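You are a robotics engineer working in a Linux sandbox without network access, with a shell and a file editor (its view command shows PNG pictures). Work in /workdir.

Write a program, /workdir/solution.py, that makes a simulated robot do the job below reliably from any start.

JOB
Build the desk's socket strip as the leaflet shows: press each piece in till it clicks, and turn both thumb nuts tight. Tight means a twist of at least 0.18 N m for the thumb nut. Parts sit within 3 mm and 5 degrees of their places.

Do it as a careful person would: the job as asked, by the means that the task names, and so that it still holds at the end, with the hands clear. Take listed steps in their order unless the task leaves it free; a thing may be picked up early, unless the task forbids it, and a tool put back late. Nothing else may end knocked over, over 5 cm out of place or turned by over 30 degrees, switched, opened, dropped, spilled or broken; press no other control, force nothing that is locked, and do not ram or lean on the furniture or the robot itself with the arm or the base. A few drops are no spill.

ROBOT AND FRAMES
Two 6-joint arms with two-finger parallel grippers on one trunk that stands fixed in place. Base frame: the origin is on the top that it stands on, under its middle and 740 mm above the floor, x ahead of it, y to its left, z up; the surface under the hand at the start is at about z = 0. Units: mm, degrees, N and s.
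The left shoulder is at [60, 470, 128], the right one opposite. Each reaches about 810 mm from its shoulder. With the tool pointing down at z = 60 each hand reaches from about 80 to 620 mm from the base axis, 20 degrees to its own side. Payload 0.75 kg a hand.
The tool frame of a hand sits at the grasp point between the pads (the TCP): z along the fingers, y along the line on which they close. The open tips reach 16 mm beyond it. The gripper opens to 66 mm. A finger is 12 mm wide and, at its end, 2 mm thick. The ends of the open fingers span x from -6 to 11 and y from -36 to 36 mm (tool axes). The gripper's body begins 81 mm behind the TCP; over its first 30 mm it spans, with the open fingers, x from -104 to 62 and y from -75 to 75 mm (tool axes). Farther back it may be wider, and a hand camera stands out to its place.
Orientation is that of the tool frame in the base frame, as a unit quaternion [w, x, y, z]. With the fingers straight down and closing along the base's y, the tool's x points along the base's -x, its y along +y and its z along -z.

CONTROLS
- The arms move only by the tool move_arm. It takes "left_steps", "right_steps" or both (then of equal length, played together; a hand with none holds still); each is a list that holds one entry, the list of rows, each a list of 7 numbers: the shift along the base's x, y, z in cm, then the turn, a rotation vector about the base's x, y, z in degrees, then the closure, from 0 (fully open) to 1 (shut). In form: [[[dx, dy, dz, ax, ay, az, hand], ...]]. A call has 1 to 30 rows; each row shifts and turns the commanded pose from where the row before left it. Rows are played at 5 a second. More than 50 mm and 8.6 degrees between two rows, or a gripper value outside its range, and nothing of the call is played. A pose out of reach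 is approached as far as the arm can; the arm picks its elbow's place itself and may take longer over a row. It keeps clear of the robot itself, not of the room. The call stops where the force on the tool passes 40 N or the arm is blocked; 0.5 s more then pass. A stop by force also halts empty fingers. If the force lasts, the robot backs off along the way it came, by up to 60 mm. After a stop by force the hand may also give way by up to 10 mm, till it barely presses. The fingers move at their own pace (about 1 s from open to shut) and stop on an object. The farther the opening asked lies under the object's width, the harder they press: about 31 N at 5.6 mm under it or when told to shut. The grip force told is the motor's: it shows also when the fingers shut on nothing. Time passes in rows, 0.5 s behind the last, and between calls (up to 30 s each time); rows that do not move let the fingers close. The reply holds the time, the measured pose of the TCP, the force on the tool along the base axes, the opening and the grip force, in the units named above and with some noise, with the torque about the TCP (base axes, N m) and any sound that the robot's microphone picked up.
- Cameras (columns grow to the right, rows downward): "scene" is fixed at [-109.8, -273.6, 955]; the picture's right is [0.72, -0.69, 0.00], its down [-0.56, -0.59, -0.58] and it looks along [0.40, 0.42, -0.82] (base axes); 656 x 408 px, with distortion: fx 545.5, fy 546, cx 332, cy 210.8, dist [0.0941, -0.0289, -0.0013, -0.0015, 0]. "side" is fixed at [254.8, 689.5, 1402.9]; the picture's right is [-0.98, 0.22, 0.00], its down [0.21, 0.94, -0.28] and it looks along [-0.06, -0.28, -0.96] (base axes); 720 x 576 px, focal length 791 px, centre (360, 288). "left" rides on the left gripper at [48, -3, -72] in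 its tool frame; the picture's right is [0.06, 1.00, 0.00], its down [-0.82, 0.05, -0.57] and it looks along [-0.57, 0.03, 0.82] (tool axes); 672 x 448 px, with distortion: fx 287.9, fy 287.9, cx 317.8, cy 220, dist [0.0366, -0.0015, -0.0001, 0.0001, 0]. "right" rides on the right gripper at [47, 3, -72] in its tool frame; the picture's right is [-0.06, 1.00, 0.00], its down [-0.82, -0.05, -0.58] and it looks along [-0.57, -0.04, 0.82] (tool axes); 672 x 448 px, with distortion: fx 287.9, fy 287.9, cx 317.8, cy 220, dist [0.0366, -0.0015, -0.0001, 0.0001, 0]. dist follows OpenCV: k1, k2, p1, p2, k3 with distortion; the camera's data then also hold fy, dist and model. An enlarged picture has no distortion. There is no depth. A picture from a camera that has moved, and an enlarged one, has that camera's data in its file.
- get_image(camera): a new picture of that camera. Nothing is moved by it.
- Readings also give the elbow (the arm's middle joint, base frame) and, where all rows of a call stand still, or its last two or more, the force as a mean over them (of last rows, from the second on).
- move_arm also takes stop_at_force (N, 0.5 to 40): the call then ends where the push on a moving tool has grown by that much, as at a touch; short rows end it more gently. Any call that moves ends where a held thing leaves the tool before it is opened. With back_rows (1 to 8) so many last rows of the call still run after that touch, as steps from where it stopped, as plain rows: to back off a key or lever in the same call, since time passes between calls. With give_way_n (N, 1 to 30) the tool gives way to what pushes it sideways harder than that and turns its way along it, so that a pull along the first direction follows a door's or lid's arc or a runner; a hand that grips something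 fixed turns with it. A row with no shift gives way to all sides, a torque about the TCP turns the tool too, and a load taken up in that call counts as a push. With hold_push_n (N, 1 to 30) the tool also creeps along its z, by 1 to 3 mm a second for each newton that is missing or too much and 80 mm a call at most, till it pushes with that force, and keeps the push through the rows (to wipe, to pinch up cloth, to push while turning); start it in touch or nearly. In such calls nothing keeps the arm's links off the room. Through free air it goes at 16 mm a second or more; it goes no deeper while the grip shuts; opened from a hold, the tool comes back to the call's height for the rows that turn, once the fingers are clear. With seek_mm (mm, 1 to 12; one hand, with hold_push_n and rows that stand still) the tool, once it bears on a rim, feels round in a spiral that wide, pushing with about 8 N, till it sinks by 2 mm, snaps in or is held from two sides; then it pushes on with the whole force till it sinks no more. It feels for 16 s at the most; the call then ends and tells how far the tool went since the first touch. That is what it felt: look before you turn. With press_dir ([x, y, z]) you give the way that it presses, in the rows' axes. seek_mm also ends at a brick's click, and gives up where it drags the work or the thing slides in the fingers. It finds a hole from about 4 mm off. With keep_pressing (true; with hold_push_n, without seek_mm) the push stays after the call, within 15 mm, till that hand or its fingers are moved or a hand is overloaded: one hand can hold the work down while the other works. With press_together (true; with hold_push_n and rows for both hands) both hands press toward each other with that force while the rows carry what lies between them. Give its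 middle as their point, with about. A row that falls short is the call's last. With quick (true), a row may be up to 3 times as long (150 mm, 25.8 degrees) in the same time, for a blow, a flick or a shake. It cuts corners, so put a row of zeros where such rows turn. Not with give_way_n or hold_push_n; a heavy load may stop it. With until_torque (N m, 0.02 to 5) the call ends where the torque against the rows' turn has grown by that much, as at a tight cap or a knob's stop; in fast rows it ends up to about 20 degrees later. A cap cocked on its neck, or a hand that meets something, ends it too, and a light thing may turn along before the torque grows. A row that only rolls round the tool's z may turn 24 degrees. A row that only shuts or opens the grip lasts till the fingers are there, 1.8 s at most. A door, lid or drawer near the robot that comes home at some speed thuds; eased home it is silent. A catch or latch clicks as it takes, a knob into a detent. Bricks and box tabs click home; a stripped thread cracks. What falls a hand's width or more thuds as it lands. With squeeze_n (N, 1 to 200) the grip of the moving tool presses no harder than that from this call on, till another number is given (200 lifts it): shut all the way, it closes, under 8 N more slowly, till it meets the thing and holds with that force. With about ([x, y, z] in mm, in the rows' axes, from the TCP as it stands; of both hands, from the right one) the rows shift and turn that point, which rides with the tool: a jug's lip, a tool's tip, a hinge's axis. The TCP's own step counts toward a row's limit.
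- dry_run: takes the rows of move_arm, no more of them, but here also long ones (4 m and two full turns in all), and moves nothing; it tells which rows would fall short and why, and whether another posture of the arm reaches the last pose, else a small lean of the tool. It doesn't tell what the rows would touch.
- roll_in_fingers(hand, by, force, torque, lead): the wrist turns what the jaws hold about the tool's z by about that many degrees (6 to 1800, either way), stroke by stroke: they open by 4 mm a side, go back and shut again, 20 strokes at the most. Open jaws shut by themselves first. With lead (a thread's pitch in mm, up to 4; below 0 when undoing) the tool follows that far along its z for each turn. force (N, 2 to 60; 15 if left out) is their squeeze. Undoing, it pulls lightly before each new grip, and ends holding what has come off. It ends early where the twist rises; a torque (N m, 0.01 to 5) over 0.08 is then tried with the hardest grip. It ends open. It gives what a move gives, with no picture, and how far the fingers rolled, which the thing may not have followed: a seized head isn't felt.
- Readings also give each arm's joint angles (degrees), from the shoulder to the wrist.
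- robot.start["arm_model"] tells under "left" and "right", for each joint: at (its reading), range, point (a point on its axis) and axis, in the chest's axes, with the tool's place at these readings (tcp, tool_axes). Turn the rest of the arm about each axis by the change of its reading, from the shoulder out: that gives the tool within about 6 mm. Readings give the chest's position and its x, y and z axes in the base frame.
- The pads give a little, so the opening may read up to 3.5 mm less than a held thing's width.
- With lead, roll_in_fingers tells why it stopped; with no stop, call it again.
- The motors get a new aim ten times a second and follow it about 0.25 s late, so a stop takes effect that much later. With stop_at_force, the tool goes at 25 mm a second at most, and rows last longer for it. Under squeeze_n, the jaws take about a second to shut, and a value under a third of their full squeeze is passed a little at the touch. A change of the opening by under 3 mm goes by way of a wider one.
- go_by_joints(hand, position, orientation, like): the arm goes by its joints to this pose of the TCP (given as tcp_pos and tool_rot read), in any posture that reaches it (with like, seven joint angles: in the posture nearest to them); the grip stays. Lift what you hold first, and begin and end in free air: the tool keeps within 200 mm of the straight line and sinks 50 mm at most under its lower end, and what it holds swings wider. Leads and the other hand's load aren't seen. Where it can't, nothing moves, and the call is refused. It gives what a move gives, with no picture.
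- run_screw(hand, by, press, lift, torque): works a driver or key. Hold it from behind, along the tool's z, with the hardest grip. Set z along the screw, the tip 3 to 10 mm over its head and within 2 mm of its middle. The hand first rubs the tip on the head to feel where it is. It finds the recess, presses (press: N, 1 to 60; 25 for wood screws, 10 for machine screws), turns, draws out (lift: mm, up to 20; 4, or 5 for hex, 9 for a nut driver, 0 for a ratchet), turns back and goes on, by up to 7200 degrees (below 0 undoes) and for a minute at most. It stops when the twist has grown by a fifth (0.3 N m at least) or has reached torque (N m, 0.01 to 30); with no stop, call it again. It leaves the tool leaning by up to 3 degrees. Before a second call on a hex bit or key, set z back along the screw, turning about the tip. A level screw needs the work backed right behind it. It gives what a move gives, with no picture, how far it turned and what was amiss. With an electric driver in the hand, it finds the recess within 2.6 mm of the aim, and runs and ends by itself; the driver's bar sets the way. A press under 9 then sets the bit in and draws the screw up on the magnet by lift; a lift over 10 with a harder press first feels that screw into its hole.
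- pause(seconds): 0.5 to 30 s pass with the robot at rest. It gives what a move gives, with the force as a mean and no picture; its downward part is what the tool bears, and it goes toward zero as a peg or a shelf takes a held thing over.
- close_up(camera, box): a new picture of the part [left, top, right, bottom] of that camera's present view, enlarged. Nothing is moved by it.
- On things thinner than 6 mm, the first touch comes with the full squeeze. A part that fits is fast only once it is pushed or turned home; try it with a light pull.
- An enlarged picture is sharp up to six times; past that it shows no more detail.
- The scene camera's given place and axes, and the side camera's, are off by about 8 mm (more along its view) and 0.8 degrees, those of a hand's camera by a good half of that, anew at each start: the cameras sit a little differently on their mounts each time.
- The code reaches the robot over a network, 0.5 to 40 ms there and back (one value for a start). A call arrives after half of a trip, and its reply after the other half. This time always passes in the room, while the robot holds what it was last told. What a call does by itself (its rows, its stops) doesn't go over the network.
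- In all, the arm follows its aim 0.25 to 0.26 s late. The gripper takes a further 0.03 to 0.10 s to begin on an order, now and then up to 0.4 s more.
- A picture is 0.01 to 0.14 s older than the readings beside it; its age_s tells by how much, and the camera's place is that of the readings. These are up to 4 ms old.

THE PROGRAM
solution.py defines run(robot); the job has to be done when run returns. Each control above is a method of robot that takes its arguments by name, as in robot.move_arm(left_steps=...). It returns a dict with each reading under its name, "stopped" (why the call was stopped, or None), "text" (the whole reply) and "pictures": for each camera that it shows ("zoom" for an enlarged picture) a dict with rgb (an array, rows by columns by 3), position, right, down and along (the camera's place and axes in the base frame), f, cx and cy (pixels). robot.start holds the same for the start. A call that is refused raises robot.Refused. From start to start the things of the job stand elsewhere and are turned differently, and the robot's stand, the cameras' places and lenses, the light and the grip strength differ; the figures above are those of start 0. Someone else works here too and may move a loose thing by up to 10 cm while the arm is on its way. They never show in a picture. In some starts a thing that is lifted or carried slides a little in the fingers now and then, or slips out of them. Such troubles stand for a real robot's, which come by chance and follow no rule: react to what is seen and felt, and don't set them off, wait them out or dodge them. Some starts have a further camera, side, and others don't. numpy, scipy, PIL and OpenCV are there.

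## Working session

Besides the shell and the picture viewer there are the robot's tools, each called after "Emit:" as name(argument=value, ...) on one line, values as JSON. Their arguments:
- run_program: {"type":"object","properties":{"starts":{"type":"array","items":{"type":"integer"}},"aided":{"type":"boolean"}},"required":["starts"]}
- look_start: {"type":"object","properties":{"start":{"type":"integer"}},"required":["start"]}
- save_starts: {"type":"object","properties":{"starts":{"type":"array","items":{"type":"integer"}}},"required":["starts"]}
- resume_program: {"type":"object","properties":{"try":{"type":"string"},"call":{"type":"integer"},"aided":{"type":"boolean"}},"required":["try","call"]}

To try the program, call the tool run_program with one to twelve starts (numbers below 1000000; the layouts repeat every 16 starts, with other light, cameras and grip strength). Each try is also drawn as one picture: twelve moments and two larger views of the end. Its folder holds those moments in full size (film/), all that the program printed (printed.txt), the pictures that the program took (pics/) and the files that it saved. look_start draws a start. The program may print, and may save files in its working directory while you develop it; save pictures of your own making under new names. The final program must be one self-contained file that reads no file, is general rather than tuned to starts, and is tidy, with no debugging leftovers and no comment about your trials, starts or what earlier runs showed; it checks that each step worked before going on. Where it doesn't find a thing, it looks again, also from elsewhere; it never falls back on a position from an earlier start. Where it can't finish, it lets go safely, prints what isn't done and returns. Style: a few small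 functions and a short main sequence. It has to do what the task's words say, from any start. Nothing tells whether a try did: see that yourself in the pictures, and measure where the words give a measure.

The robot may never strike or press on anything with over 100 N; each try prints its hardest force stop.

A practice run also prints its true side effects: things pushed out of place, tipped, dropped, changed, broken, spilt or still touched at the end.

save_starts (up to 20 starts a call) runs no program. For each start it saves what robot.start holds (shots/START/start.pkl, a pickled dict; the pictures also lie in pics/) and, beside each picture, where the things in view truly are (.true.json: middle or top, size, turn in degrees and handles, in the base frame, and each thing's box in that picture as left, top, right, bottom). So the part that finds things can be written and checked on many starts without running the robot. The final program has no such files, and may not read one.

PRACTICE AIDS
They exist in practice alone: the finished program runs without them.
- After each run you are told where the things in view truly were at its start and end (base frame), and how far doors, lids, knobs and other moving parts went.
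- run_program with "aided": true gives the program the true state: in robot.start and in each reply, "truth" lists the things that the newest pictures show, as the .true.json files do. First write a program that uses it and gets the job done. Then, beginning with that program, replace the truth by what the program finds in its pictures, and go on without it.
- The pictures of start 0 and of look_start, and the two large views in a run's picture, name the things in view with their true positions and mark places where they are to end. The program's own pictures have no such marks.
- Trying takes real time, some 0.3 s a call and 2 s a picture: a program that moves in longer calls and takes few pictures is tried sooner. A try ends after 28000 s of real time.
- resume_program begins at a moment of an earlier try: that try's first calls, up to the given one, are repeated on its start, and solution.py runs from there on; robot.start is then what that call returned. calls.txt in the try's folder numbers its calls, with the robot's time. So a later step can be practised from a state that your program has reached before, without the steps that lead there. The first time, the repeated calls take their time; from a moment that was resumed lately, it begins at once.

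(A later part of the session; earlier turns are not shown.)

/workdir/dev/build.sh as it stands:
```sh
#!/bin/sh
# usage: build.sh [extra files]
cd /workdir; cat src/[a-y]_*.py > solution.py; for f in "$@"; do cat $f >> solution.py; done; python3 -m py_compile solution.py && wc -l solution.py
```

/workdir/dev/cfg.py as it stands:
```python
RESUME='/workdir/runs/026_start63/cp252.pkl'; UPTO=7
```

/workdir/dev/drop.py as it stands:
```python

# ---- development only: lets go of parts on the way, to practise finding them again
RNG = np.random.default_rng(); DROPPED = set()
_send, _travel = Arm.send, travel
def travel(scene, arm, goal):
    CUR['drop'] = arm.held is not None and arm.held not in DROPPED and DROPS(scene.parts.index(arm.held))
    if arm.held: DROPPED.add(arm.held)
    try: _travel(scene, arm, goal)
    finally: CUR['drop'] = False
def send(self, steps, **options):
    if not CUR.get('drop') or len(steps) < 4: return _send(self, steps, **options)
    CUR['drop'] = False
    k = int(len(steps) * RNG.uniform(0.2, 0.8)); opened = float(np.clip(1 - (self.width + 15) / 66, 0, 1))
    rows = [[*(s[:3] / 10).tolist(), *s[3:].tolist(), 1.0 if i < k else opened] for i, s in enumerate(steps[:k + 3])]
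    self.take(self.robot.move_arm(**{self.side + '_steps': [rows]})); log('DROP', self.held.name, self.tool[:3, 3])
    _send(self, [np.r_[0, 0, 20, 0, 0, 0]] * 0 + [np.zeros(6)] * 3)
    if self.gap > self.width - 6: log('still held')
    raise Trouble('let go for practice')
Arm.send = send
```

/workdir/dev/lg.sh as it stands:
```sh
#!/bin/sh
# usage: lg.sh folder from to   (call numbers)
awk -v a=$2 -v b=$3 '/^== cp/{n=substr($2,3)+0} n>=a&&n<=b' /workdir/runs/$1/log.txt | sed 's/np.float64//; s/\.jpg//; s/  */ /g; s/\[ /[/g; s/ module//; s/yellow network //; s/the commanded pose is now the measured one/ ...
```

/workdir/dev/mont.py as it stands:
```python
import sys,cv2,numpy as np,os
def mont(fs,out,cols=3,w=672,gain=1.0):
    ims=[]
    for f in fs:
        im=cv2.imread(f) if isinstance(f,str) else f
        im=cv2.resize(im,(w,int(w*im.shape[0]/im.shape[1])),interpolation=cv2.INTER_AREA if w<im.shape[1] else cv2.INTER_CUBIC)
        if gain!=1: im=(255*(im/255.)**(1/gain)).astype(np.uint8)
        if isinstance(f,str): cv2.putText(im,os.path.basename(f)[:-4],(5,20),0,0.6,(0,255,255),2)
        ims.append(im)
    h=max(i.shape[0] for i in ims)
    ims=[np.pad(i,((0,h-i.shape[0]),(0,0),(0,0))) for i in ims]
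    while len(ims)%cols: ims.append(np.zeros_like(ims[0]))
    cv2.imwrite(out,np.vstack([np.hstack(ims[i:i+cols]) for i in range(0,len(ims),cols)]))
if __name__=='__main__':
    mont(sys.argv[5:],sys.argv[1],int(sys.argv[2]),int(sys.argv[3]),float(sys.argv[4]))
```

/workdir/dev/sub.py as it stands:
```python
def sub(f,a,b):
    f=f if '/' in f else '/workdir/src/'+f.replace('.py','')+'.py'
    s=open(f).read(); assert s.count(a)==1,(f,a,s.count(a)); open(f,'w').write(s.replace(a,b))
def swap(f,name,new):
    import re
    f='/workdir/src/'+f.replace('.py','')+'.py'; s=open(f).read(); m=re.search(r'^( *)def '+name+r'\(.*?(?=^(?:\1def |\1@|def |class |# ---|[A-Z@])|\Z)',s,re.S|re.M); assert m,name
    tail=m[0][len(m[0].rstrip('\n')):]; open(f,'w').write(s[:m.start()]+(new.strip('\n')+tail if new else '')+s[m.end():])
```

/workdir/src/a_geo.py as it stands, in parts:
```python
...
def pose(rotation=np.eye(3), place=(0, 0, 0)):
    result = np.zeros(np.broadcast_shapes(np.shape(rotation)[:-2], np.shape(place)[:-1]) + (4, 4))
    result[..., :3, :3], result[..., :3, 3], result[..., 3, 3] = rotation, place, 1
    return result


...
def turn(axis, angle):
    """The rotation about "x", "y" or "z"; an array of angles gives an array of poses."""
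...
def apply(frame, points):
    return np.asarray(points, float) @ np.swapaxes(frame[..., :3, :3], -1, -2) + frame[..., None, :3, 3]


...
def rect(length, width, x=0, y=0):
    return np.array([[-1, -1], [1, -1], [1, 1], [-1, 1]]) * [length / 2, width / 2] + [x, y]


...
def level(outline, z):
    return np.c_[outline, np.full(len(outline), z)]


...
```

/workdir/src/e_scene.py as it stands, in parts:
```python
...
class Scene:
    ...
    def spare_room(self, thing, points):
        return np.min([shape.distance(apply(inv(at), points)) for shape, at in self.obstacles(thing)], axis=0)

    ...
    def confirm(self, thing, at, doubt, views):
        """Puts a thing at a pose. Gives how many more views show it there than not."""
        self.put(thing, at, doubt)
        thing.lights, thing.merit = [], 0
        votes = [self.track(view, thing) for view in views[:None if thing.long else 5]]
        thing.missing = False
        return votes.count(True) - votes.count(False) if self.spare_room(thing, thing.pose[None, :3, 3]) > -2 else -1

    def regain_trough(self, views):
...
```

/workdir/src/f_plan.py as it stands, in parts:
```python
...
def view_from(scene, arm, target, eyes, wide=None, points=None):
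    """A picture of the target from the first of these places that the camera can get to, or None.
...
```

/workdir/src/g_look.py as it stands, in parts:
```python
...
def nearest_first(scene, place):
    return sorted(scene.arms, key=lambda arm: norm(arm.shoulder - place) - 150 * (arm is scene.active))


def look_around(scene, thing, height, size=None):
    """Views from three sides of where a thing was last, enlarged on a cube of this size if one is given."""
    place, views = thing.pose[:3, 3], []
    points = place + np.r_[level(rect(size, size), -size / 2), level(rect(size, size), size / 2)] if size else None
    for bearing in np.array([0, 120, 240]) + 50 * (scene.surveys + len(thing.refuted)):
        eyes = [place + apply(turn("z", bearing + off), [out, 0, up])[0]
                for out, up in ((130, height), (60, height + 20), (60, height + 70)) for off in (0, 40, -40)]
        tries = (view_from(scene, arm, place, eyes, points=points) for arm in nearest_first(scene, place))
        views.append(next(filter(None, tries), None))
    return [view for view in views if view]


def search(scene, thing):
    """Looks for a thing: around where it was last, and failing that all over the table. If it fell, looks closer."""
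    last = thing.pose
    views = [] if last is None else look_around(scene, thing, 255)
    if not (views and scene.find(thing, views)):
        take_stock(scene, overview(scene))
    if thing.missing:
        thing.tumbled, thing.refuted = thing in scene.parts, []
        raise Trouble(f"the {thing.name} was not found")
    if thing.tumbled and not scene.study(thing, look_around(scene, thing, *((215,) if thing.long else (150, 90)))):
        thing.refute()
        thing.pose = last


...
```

```bash
cd /workdir/dev; ./lg.sh 027_start63 230 400 | head -80
```

```text
== cp252 cpu=1 face frame
 search #252 t=0 face frame [295.1 111.9 64. ] yaw 94 tilt 0 MISSING
 find face frame [329.9 124.7 29. ] yaw 94 tilt 62
 study True face frame [336.3 109.3 27.4] yaw 93 tilt 52 25.8
== cp265 cpu=11 face frame
 fetch #265 t=506.4 face frame [336.3 109.3 27.4] yaw 93 tilt 52
 f267_1 face frame s0.48 c0.40 sh0.28 m-0.3 [2.2 -3.7 0.4 0.1 0.5 1.1]
!! #267 Trouble('the face frame is not where it was')
 recover #267 t=515.3 left
== cp269 cpu=12 face frame
 search #269 t=517.9 face frame [336.3 109.3 27.4] yaw 93 tilt 52 MISSING
 find face frame [364.9 135. -42.5] yaw 92 tilt 69
 study True face frame [337.1 101.8 29.1] yaw 93 tilt 62 18.5
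== cp282 cpu=22 face frame
 fetch #282 t=554.7 face frame [337.1 101.8 29.1] yaw 93 tilt 62
 f285_2 face frame s0.49 c0.45 sh0.25 m-0.5 [-0.8 2.6 -2.8 -0.3 -1. -1.4]
!! #285 Trouble('the face frame is not where it was')
 recover #285 t=569.0 left
== cp287 cpu=22 face frame
 search #287 t=571.6 face frame [337.1 101.8 29.1] yaw 93 tilt 62 MISSING
 find face frame [334.1 53.3 9.8] yaw 93 tilt 70
 study True face frame [336.6 88.3 28.8] yaw 92 tilt 62 22.5
== cp299 cpu=32 face frame
 fetch #299 t=603.4 face frame [336.6 88.3 28.8] yaw 92 tilt 62
 f301_3 face frame s0.61 c0.61 sh0.19 m1.7 [-0.9 0.2 -1.8 0.1 0.3 -0.4]
 f301_4 trough s0.61 c0.74 sh0.33 m3.7 [-1.2 -0.5 1.3 0.1 0.5 -1. ]
 f303_5 face frame s0.68 c0.98 sh0.25 m3.4 [-1.1 0.1 2.3 -0.1 -0.1 -0.1]
 -> [('left', 'width', (6.0), 'gap', 5.1, 'lean', 66)]
== cp307 cpu=33 face frame
 f308_6 face frame s0.90 c0.79 sh0.25 m5.6 [-2.7 -1.3 -1.4 0.2 0.2 1.2]
 set_down #308 t=616.7 left
 f311_7 face frame s0.79 c0.99 sh0.25 m5.3 [0.1 0.8 -2.1 -0.2 -0. 0.3]
 f311_8 face frame s0.79 c1.00 sh0.25 m5.5 [0. 0.9 -2.2 -0.2 0.1 0.3]
 #313 {'hold_push_n': 2} t: 635.0 | mean force: [-0.43, -0.8, 1.58] | finger_gap: 5.1
== cp316 cpu=34 face frame
 fetch #316 t=640.3 face frame [390. 369.4 8. ] yaw -90 tilt 0
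 f319_9 face frame s0.98 c1.00 sh0.61 m10.2 [0.8 -17.7 3.1 -0.3 -0. -0.9]
 -> []
== cp319 cpu=34 face frame
 fetch #319 t=648.6 face frame [390.7 353.5 8.1] yaw -91 tilt 0
 f322_10 face frame s0.99 c1.00 sh0.62 m10.9 [0.1 1.3 2.5 0.5 -0. 0. ]
 f324_11 face frame s0.94 c1.00 sh0.62 m10.1 [-0.3 -0.1 -0.3 0.2 -0. 0. ]
 -> [('left', 'width', (58.0), 'gap', 57.6, 'lean', 1)]
== cp328 cpu=34 face frame
 f329_12 face frame s0.82 c0.99 sh0.62 m8.2 [0.4 -0.5 -0.4 -0.3 0.4 -0.1]
 line_up #329 t=663.5 left
 f331_13 face frame s0.85 c0.99 sh0.62 m8.8 [-0.2 0.1 -0. -0. -0. 0.2]
 f331_14 trough s0.78 c0.86 sh0.72 m11.2 [0.8 0.7 1.9 0.1 0.2 0.6]
 f333_15 face frame s0.86 c0.99 sh0.62 m8.8 [0.1 0.1 0. -0. -0.1 -0.1]
 f333_16 trough s0.83 c0.80 sh0.65 m12.0 [-0.1 -0. 0.3 0. 0.1 0. ]
 f346_17 face frame s0.85 c1.00 sh0.62 m8.8 [0.3 -0.2 0. 0.1 0.1 0. ]
 f346_18 trough s0.81 c0.82 sh0.66 m11.4 [0.4 -0.5 -0.1 -0.1 0.2 0.1]
 -> (array([0. , -0.5, 30.8, 0.1, 0.1, 0.1]), 'lean', 1)
 press_in #346 t=677.8 left
 #350 {'hold_push_n': 5} t: 683.8 | mean force: [-1.02, 0.27, 3.14] | finger_gap: 57.6
 f352_19 face frame s0.92 c0.98 sh0.47 m7.8 [-0.5 1.5 -0.5 0.8 -0.4 0.1]
 f353_20 face frame s0.92 c0.96 sh0.47 m8.2 [-0. 0.5 0. -0. -0.1 0. ]
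 f353_21 trough s0.78 c0.84 sh0.48 m9.2 [-0.8 0.1 -0.4 0.1 -0.1 -0.1]
 -> (array([-0.6, 0.2, -0.1, 0.4, -0.1, 0. ]), 'clicks', 6)
== cp355 cpu=35 face frame
 height_in_seat #355 t=689.3 face frame [293.5 114.4 32.6] yaw -86 tilt 0
 f356_22 trough s0.78 c0.78 sh0.49 m8.8 [0.5 0.1 1.1 -0.1 0. 0.1]
 f356_23 face frame s0.92 c1.00 sh0.59 m9.8 [0.2 0.1 -0.1 -0.1 -0.6 -0. ]
 -> ('sits', 'face frame', (-0.1), array([-0.1, 0.2, -0.1, 0.6, -0.1, -0. ]))
== cp356 cpu=35 thumb nut
== cp356 cpu=35 thumb nut
== cp356 cpu=35 insert
== cp356 cpu=35 insert
== cp356 cpu=35 orange fuse carrier
== cp356 cpu=35 white charger
== cp356 cpu=35 black charger
END 357 693.7
```

View /workdir/runs/027_start63/film.png

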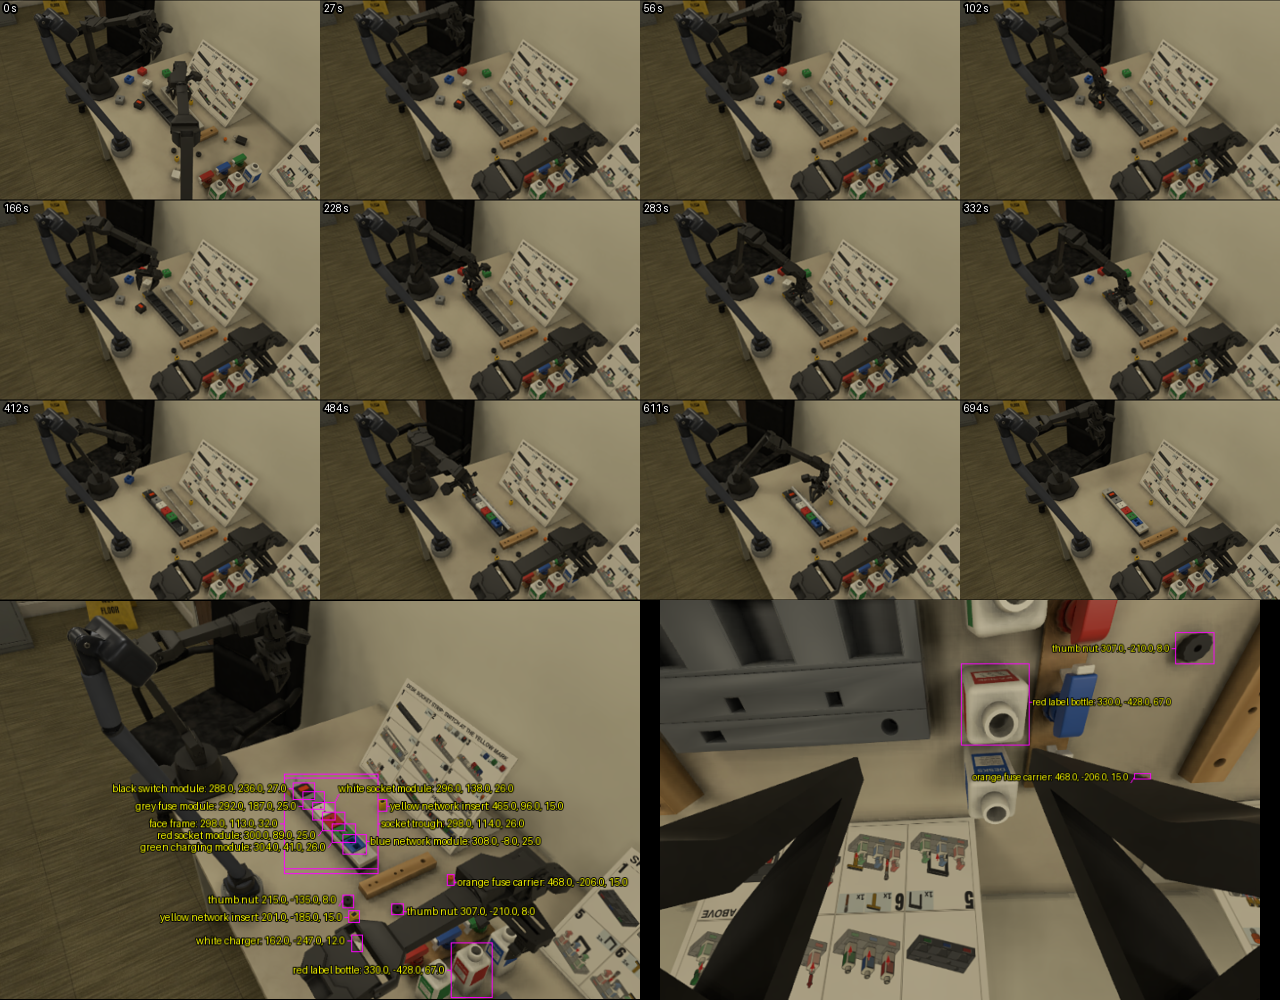

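```bash
cd /workdir; ls runs/027_start63/s*.jpg; python3 dev/mont.py v/a.png 3 520 1.0 runs/027_start63/s*.jpg runs/027_start63/f267_1.jpg runs/027_start63/f301_3.jpg runs/027_start63/f303_5.jpg
```

```text
runs/027_start63/s265_0.jpg
runs/027_start63/s265_1.jpg
runs/027_start63/s265_2.jpg
runs/027_start63/s282_0.jpg
runs/027_start63/s282_1.jpg
runs/027_start63/s282_2.jpg
runs/027_start63/s299_0.jpg
runs/027_start63/s299_1.jpg
runs/027_start63/s299_2.jpg
```

View /workdir/v/a.png

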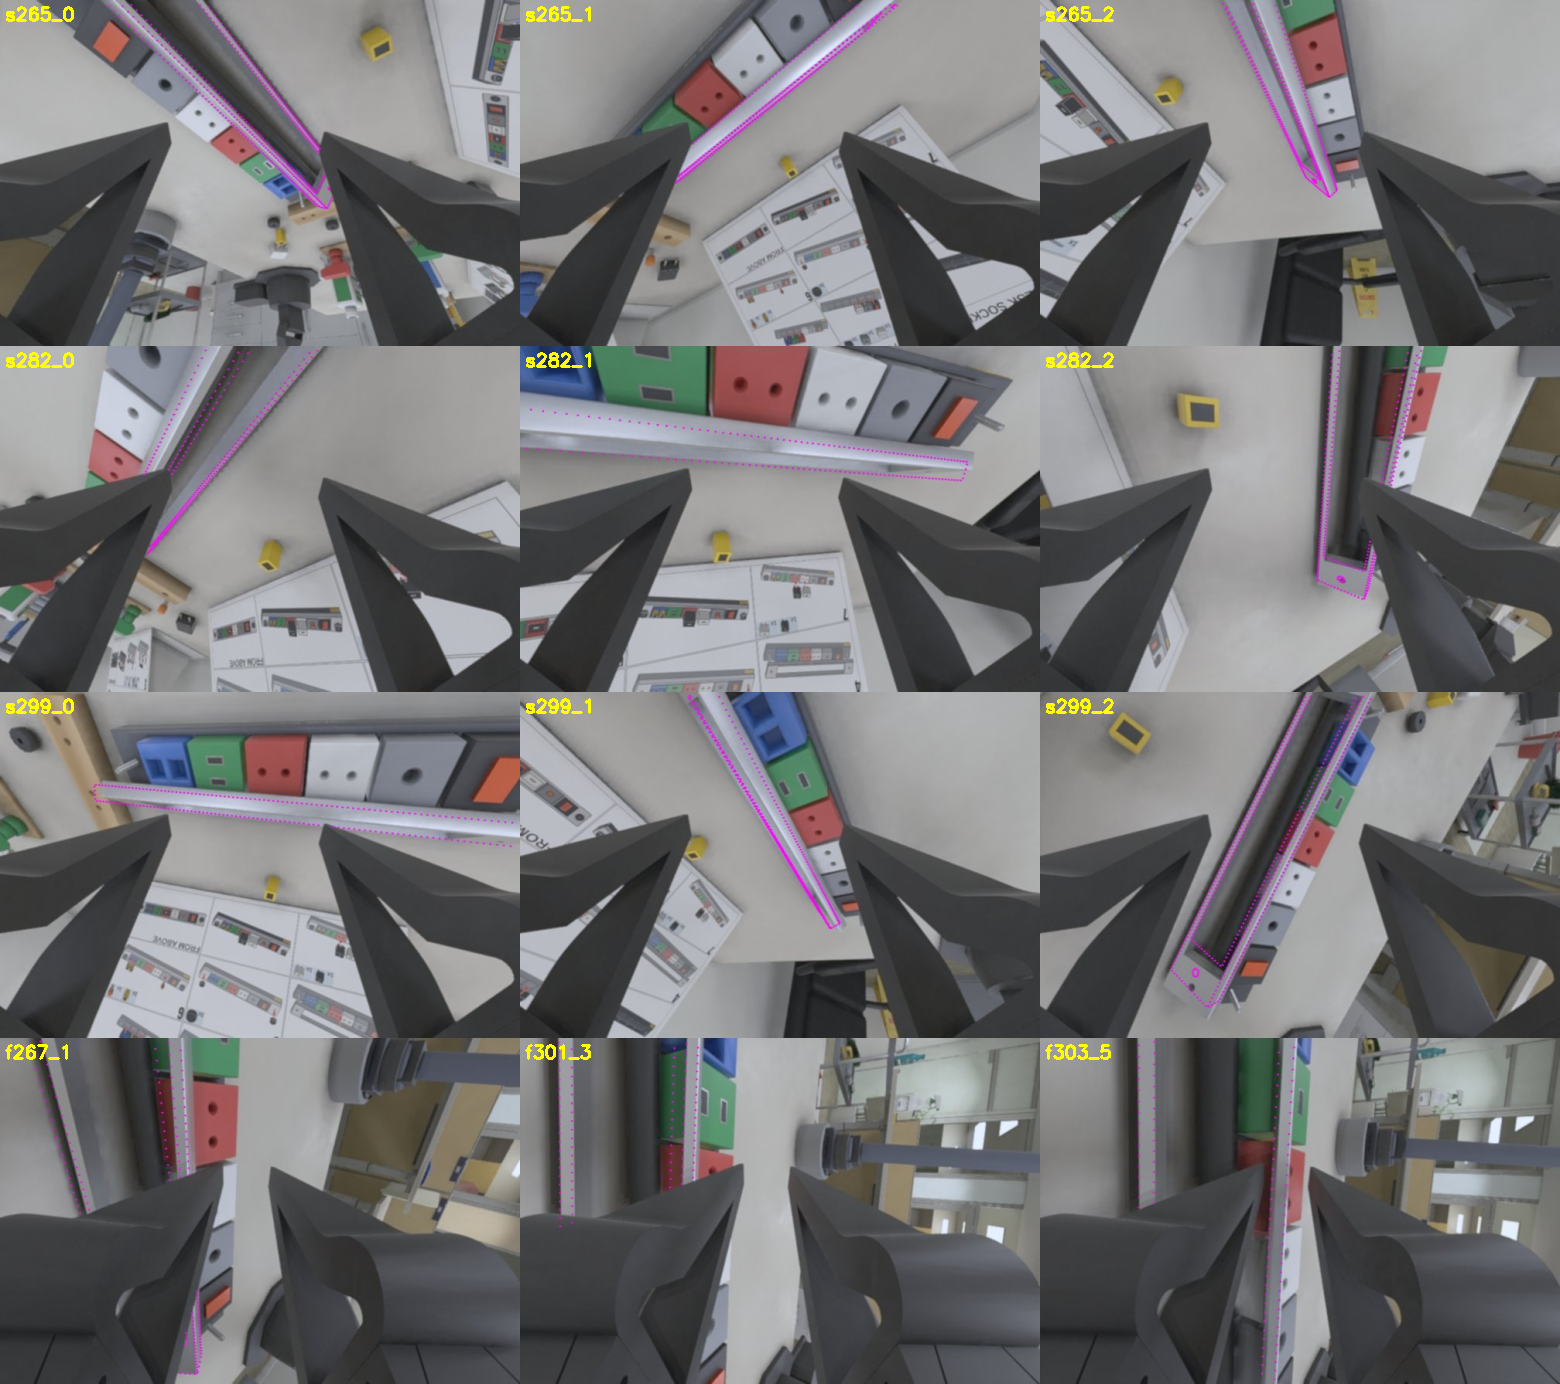

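```bash
cd /workdir/dev; cat > /tmp/e2.py <<'EOF'
import sys; sys.path.insert(0,'/workdir/dev')
from sub import *
swap('g_look','look_around','''
def look_around(scene, thing, closely=False):
    """Views from three sides of where a thing was last. Close ones are enlarged on it, unless it is long."""
    place, views, wide, points, height = thing.pose[:3, 3], [], None, None, 255
    if thing.long:
        wide, height = thing.pose[:3, 0], 275
    elif closely:
        points, height = place + np.r_[level(rect(90, 90), -45), level(rect(90, 90), 45)], 150
    for bearing in np.array([0, 120, 240]) + 50 * (scene.surveys + len(thing.refuted) + closely * thing.long):
        eyes = [place + apply(turn("z", bearing + off), [out, 0, up])[0]
                for out, up in ((130, height), (60, height + 20), (60, height + 70)) for off in (0, 40, -40)]
        tries = (view_from(scene, arm, place, eyes, wide, points) for arm in nearest_first(scene, place))
        views.append(next(filter(None, tries), None))
    return [view for view in views if view]
''')
sub('g_look','look_around(scene, thing, *((215,) if thing.long else (150, 90)))','look_around(scene, thing, closely=True)')
sub('e_scene','''        return votes.count(True) - votes.count(False) if self.spare_room(thing, thing.pose[None, :3, 3]) > -2 else -1
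''','''        buried = min(self.spare_room(thing, thing.pose[None, :3, 3])[0], thing.pose[2, 3]) < -2
        return -1 if buried else votes.count(True) - votes.count(False)
''')
sub('/workdir/dev/drop.py','RNG.uniform(0.2, 0.8)','RNG.uniform(*SPAN)')
EOF
python3 /tmp/e2.py; cd /workdir; printf "RESUME='/workdir/runs/026_start63/cp246.pkl'; UPTO=7\nDROPS=lambda index: index==6; SPAN=(0.45,0.75)\n" > dev/cfg.py; dev/build.sh dev/dbg.py dev/drop.py dev/cfg.py; for s in 49 51 52 53 54 58 59 62; do echo $s $(grep -A3 "fetch.*face frame" runs/026_start$s/log.txt | grep -c xx) $(grep -B2 "line_up" runs/026_start$s/log.txt | grep "== cp.*face frame"); done
```

```text
1829 solution.py
49 0
51 0 == cp249 cpu=60 face frame
52 0 == cp235 cpu=57 face frame
53 0 == cp281 cpu=115 face frame
54 0 == cp243 cpu=69 face frame
58 0 == cp269 cpu=69 face frame
59 0 == cp300 cpu=78 face frame
62 0 == cp296 cpu=68 face frame
```

Emit:
resume_program(try="026_start63", call=246)

```text
start 63: the program ran to its end; ended at 612 s after 110 calls; force stops 0; side effects: none; picture: runs/028_start63/film.png
truly, at the start (base frame, mm): socket trough middle [298.0, 114.0, 26.0], turned -85.0 degrees; face frame middle [402.0, 103.0, 8.0], turned -90.0 degrees; black switch module middle [200.0, 221.0, 19.0], turned -149.0 degrees; grey fuse module middle [120.0, 304.0, 17.0], turned -41.0 degrees; white socket module middle [319.0, 355.0, 17.0], turned 30.0 degrees; red socket module middle [345.0, 479.0, 17.0], turned 110.0 degrees; green charging module middle [473.0, 388.0, 17.0], turned -93.0 degrees; blue network module middle [239.0, 445.0, 17.0], turned -148.0 degrees; thumb nut middle [215.0, -135.0, 8.0], turned -158.0 degrees; yellow network insert middle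 [201.0, -185.0, 15.0], turned -79.0 degrees; thumb nut middle [307.0, -210.0, 8.0], turned -88.0 degrees; yellow network insert middle [465.0, 96.0, 15.0], turned -95.0 degrees; white charger middle [162.0, -247.0, 12.0], turned -47.0 degrees; black charger middle [534.0, -237.0, 12.0], turned 33.0 degrees; orange fuse carrier middle [468.0, -206.0, 15.0], turned 61.0 degrees; leaflet middle [608.0, 79.0, 133.0], turned -86.0 degrees
truly, at the end (base frame, mm): socket trough middle [298.0, 114.0, 26.0], turned -85.0 degrees; face frame middle [298.0, 114.0, 32.0], turned -85.0 degrees; black switch module middle [288.0, 236.0, 27.0], turned -86.0 degrees; grey fuse module middle [292.0, 187.0, 25.0], turned -85.0 degrees; white socket module middle [296.0, 138.0, 26.0], turned -86.0 degrees; red socket module middle [300.0, 90.0, 25.0], turned 95.0 degrees; green charging module middle [304.0, 41.0, 25.0], turned -85.0 degrees; blue network module middle [308.0, -8.0, 25.0], turned -86.0 degrees; thumb nut middle [215.0, -135.0, 8.0], turned -158.0 degrees; yellow network insert middle [201.0, -185.0, 15.0], turned -79.0 degrees; thumb nut middle [307.0, -210.0, 8.0], turned -88.0 degrees; yellow network insert middle [465.0, 96.0, 15.0], turned -95.0 degrees; white charger middle [162.0, -247.0, 12.0], turned -47.0 degrees; black charger middle [534.0, -237.0, 12.0], turned 33.0 degrees; orange fuse carrier middle [468.0, -206.0, 15.0], turned 61.0 degrees; red label bottle middle [330.0, -428.0, 67.0], turned -90.0 degrees
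Trouble: let go for practice.
Trouble: the face frame did not go in.
The socket strip is built.
```

```bash
cd /workdir/dev; ./lg.sh 028_start63 230 400 | grep -v "^ f[0-9]" | head -50; cd ..;  printf "RESUME='/workdir/runs/026_start52/cp235.pkl'; UPTO=7\nDROPS=lambda index: index==6; SPAN=(0.3,0.5)\n" > dev/cfg.py; dev/build.sh dev/dbg.py dev/drop.py dev/cfg.py
```

```text
== cp246 cpu=1 face frame
 line_up #247 t=0 left
DROP face frame [294.5 108.2 105.8]
!! #249 Trouble('let go for practice')
 recover #249 t=467.4 left
== cp252 cpu=1 face frame
 search #252 t=471.0 face frame [293.3 111.6 64. ] yaw 94 tilt 1 MISSING
 find face frame [390.2 104.3 11.8] yaw 93 tilt 1
 study True face frame [391.8 105.4 8.1] yaw 93 tilt 0 31.1
== cp265 cpu=11 face frame
 fetch #265 t=501.6 face frame [391.8 105.4 8.1] yaw 93 tilt 0
 -> [('left', 'width', (58.0), 'gap', 57.7, 'lean', 0)]
== cp274 cpu=11 face frame
 line_up #275 t=518.2 left
 -> (array([0.4, 0. , 30.1, -0.2, -0.1, -0. ]), 'lean', 1)
 press_in #302 t=539.2 left
 #313 {'hold_push_n': 5} t: 550.2 | mean force: [-1.0, 2.09, 4.24] | finger_gap: 57.7
 #316 {'hold_push_n': 8, 'seek_mm': 3} t: 563.5 | mean force: [0.51, -0.01, 7.29] | finger_gap: 57.7 | went: [-7.1, -4.5, -0.3]
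!! #319 Trouble('the face frame did not go in')
 recover #319 t=567.8 left
== cp321 cpu=13 face frame
 line_up #322 t=570.2 left
 -> (array([0.1, -0.1, 27.2, 0.1, -0. , -0. ]), 'lean', 2)
 press_in #342 t=585.0 left
 #347 {'hold_push_n': 5} t: 591.5 | mean force: [-0.44, -0.07, 5.28] | finger_gap: 57.7
 #350 {'hold_push_n': 8, 'seek_mm': 4} t: 602.2 | mean force: [0.92, -0.36, 6.38] | finger_gap: 57.7 | went: [-0.9, -5.6, -10.6] | stopped in row 15: sank
 -> (array([4.6, -1.4, 16.3, 1.1, -0.3, 0. ]), 'clicks', 6)
== cp354 cpu=15 face frame
 height_in_seat #354 t=607.8 face frame [293.3 111.2 48.7] yaw 94 tilt 1
 -> ('sits', 'face frame', (-0.7), array([-0.1, 0.1, -0.7, 0.3, -0.6, 0.2]))
== cp355 cpu=15 thumb nut
== cp355 cpu=15 thumb nut
== cp355 cpu=15 insert
== cp355 cpu=15 insert
== cp355 cpu=15 orange fuse carrier
== cp355 cpu=15 white charger
== cp355 cpu=15 black charger
END 356 612.2
1829 solution.py
```

Emit:
resume_program(try="026_start52", call=235)

```text
start 52: the program ran to its end; ended at 456 s after 60 calls; force stops 0; side effects: none; picture: runs/029_start52/film.png
truly, at the start (base frame, mm): socket trough middle [230.0, 170.0, 26.0], turned -90.0 degrees; face frame middle [355.0, 170.0, 8.0], turned -90.0 degrees; black switch module middle [276.0, 452.0, 19.0], turned -57.0 degrees; grey fuse module middle [440.0, 427.0, 17.0], turned 73.0 degrees; white socket module middle [418.0, 507.0, 17.0], turned 155.0 degrees; red socket module middle [434.0, 179.0, 17.0], turned 45.0 degrees; green charging module middle [153.0, 345.0, 17.0], turned -112.0 degrees; blue network module middle [355.0, 428.0, 17.0], turned -121.0 degrees; thumb nut middle [294.0, 60.0, 8.0], turned 11.0 degrees; yellow network insert middle [233.0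, -46.0, 15.0], turned -35.0 degrees; thumb nut middle [362.0, -146.0, 8.0], turned 41.0 degrees; yellow network insert middle [147.0, 155.0, 15.0], turned -121.0 degrees; white charger middle [437.0, 3.0, 12.0], turned -34.0 degrees; black charger middle [93.0, -50.0, 12.0], turned -12.0 degrees; orange fuse carrier middle [476.0, -164.0, 15.0], turned 43.0 degrees; blue label bottle middle [370.0, -378.0, 67.0], turned -90.0 degrees
truly, at the end (base frame, mm): socket trough middle [230.0, 170.0, 26.0], turned -90.0 degrees; face frame middle [230.0, 171.0, 32.0], turned -90.0 degrees; black switch module middle [230.0, 293.0, 27.0], turned -90.0 degrees; grey fuse module middle [230.0, 244.0, 25.0], turned -90.0 degrees; white socket module middle [230.0, 195.0, 25.0], turned 90.0 degrees; red socket module middle [230.0, 146.0, 25.0], turned 90.0 degrees; green charging module middle [230.0, 97.0, 25.0], turned 89.0 degrees; blue network module middle [230.0, 48.0, 25.0], turned 90.0 degrees; thumb nut middle [294.0, 60.0, 8.0], turned 11.0 degrees; yellow network insert middle [233.0, -46.0, 15.0], turned -35.0 degrees; thumb nut middle [362.0, -146.0, 8.0], turned 41.0 degrees; yellow network insert middle [147.0, 155.0, 15.0], turned -121.0 degrees; white charger middle [437.0, 3.0, 12.0], turned -34.0 degrees; black charger middle [93.0, -50.0, 12.0], turned -12.0 degrees; orange fuse carrier middle [476.0, -164.0, 15.0], turned 43.0 degrees; red label bottle middle [280.0, -378.0, 67.0], turned -90.0 degrees
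Trouble: let go for practice.
The socket strip is built.
```

```bash
cd /workdir/dev; ./lg.sh 028_start63 265 353 | head -50;  ./lg.sh 029_start52 230 400 | grep -v "^ f[0-9]" | head -22; cat t43.py
```

```text
== cp265 cpu=11 face frame
 fetch #265 t=501.6 face frame [391.8 105.4 8.1] yaw 93 tilt 0
 f267_2 face frame s0.90 c1.00 sh0.63 m9.9 [-0.2 2.9 0.8 -0.1 0.1 0.1]
 f267_3 trough s0.75 c0.62 sh0.22 m5.0 [-0.2 -0. -0.1 0. -0.3 0.3]
 f267_4 insert s0.67 c0.85 sh0.62 m3.1 [1.2 -0.4 -0.4 -0.1 -0.1 0.2]
 f267_5 insert s0.72 c0.88 sh0.58 m3.7 [0.7 -1. 0.2 -0.1 -0.1 3. ]
 f269_6 face frame s0.91 c1.00 sh0.62 m9.5 [0.3 -5. -0.4 0.3 0.1 0.1]
 -> [('left', 'width', (58.0), 'gap', 57.7, 'lean', 0)]
== cp274 cpu=11 face frame
 f275_7 face frame s0.78 c1.00 sh0.62 m7.6 [0.2 0.2 0. -0.4 0.5 0. ]
 f275_8 face frame s0.78 c1.00 sh0.61 m7.4 [-0.2 7.1 -0.1 -0.5 0. -0. ]
 line_up #275 t=518.2 left
 f277_9 face frame s0.77 c1.00 sh0.62 m7.4 [0.4 -0.9 -0.1 0.2 -0.1 -0. ]
 f277_10 face frame s0.76 c1.00 sh0.62 m7.4 [0.4 -1.2 -0.1 0.2 -0.1 -0. ]
 f277_11 trough s0.82 c0.85 sh0.64 m11.8 [-0. 0. 1.3 -0. 0.4 -0.1]
 f279_12 face frame s0.78 c1.00 sh0.62 m7.6 [-0.3 -0.5 -0. 0.1 -0. -0. ]
 f279_13 face frame s0.78 c1.00 sh0.62 m7.6 [-0.2 -0.7 0. 0.1 -0. -0. ]
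 f279_14 trough s0.80 c0.79 sh0.69 m11.3 [-0. 0.4 0.3 0.1 0.2 0. ]
 f292_15 face frame s0.75 c1.00 sh0.62 m7.3 [-0.1 0.4 -0.2 -0.2 0.4 0. ]
 f292_16 face frame s0.74 c1.00 sh0.62 m6.8 [-0.7 7.5 -0.5 -0.4 -0. 0. ]
 f292_17 trough s0.74 c0.85 sh0.69 m10.3 [-0.2 -0.2 -0.4 -0.1 0.2 0. ]
 -> (array([0.4, 0. , 30.1, -0.2, -0.1, -0. ]), 'lean', 1)
 press_in #302 t=539.2 left
 #313 {'hold_push_n': 5} t: 550.2 | mean force: [-1.0, 2.09, 4.24] | finger_gap: 57.7
 f315_18 face frame s0.73 c1.00 sh0.62 m7.1 [0.1 0.1 0.1 -0.6 -0. 0.1]
 f315_19 face frame s0.76 c1.00 sh0.62 m7.1 [-0.4 7. -0.3 -0.9 -0.2 0.1]
 #316 {'hold_push_n': 8, 'seek_mm': 3} t: 563.5 | mean force: [0.51, -0.01, 7.29] | finger_gap: 57.7 | went: [-7.1, -4.5, -0.3]
 f318_20 face frame s0.74 c1.00 sh0.62 m7.2 [0. 0.1 0.5 -0.3 -0. 0.1]
 f318_21 face frame s0.77 c1.00 sh0.58 m7.1 [-0.9 7.1 0.4 -0.4 -0.3 0.1]
 f318_22 trough s0.77 c0.85 sh0.57 m9.8 [-0.1 -0.3 0.4 0. -0. -0. ]
!! #319 Trouble('the face frame did not go in')
 recover #319 t=567.8 left
== cp321 cpu=13 face frame
 f322_23 face frame s0.77 c1.00 sh0.59 m7.3 [-0.2 0.5 0. -0.1 -0. -0. ]
 f322_24 face frame s0.77 c1.00 sh0.58 m7.3 [-0.2 0.8 -0. -0.1 0. -0. ]
 line_up #322 t=570.2 left
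 f324_25 face frame s0.78 c1.00 sh0.58 m7.4 [-0. -0.3 -0. -0.1 0.1 -0. ]
 f324_26 face frame s0.78 c1.00 sh0.58 m7.3 [0. -0.4 -0. -0. 0.1 -0. ]
 f324_27 trough s0.81 c0.85 sh0.67 m12.0 [-0. 0.8 0.8 0.1 0.2 -0. ]
 f326_28 face frame s0.78 c1.00 sh0.62 m7.4 [0.4 -0.8 -0.1 0.2 -0.4 -0. ]
 f326_29 face frame s0.79 c1.00 sh0.58 m7.6 [0.4 -1.1 -0.1 0.1 0.2 0. ]
 f326_30 trough s0.82 c0.80 sh0.69 m11.9 [0. -0. 0.2 0.1 0.1 0. ]
 f331_31 face frame s0.77 c1.00 sh0.60 m7.1 [-0.1 -0.1 -0.6 -0.1 0.4 0.1]
 f331_32 face frame s0.77 c1.00 sh0.59 m7.1 [-0.7 6.7 -0.8 -0.2 0.3 0.1]
 f331_33 trough s0.82 c0.78 sh0.67 m11.0 [-0.3 0.4 -0.7 0. 0.1 0. ]
 -> (array([0.1, -0.1, 27.2, 0.1, -0. , -0. ]), 'lean', 2)
 press_in #342 t=585.0 left
 #347 {'hold_push_n': 5} t: 591.5 | mean force: [-0.44, -0.07, 5.28] | finger_gap: 57.7
 f349_34 face frame s0.81 c1.00 sh0.58 m7.9 [0.1 0.5 0.6 -0.2 -0. -0. ]
 #350 {'hold_push_n': 8, 'seek_mm': 4} t: 602.2 | mean force: [0.92, -0.36, 6.38] | finger_gap: 57.7 | went: [-0.9, -5.6, -10.6] | stopped in row 15: sank
== cp235 cpu=1 face frame
 line_up #236 t=0 left
DROP face frame [297.1 157. 100.5]
!! #238 Trouble('let go for practice')
 recover #238 t=378.2 left
== cp241 cpu=1 face frame
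 search #241 t=381.8 face frame [295.8 162.6 20. ] yaw 90 tilt 0 MISSING
 find face frame [353.5 172.2 8.1] yaw 89 tilt 0
 study True face frame [355.5 173.6 8.2] yaw 89 tilt 0 38.7
== cp254 cpu=10 face frame
 fetch #254 t=409.9 face frame [355.5 173.6 8.2] yaw 89 tilt 0
 -> [('left', 'width', (58.0), 'gap', 57.4, 'lean', 1)]
== cp262 cpu=10 face frame
 line_up #263 t=424.6 left
 -> (array([0. , -0. , 31.4, -0.1, 0. , -0.1]), 'lean', 1)
 press_in #284 t=440.5 left
 #288 {'hold_push_n': 5} t: 446.2 | mean force: [-0.37, -0.53, 1.64] | finger_gap: 57.4
 -> (array([0.4, 0. , 0.4, 0. , 0.2, 0. ]), 'clicks', 6)
== cp293 cpu=11 face frame
 height_in_seat #293 t=451.6 face frame [232.1 169.2 32.5] yaw 91 tilt 0
 -> ('sits', 'face frame', (-0.5), array([0. , -0. , -0.5, 0.3, -0.2, 0.1]))
== cp294 cpu=12 thumb nut
from load import *
folder,a,b=sys.argv[1],int(sys.argv[2]),int(sys.argv[3])
start,L=calls(folder)
for n in range(a,b+1):
    name,kw,r=L[n-1]
    if name!='move_arm': print(n,name); continue
    s='left' if 'left_steps' in kw else 'right'; rows=np.array(kw[s+'_steps'][0]); w,x,y,z=r[s+'_tool_rot']; R=Rotation.from_quat([x,y,z,w]).as_matrix()
    print(n,len(rows),(rows[:,:3].sum(0)*10).round(1),rows[:,3:6].sum(0).round(1),'g%.1f'%r[s+'_finger_gap'],np.round(r[s+'_tcp_pos'],1),'z',(R[:2,2]*57.3).round(1),'j6 %.0f'%r[s+'_joint angles'][-1],'F',np.round(r[s+'_contact_force']).astype(int),'T',np.round(r[s+'_wrist_torque'],2),r.get('heard','') or '')
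```

```bash
cd /workdir; python3 - <<'EOF'
import cv2,numpy as np
fs=['f267_2','f269_6','f275_7','f275_8']
ims=[cv2.imread(f'runs/028_start63/{f}.jpg') for f in fs]
print(ims[0].shape)
out=np.vstack([np.hstack([cv2.resize(i,(672,448)) for i in ims[2:]])]+[np.hstack([cv2.resize(i[200:349,210:434],(672,448),interpolation=cv2.INTER_CUBIC) for i in ims[k:k+2]]) for k in (0,2)])
cv2.imwrite('v/a.png',out)
EOF
```

```text
(448, 672, 3)
```

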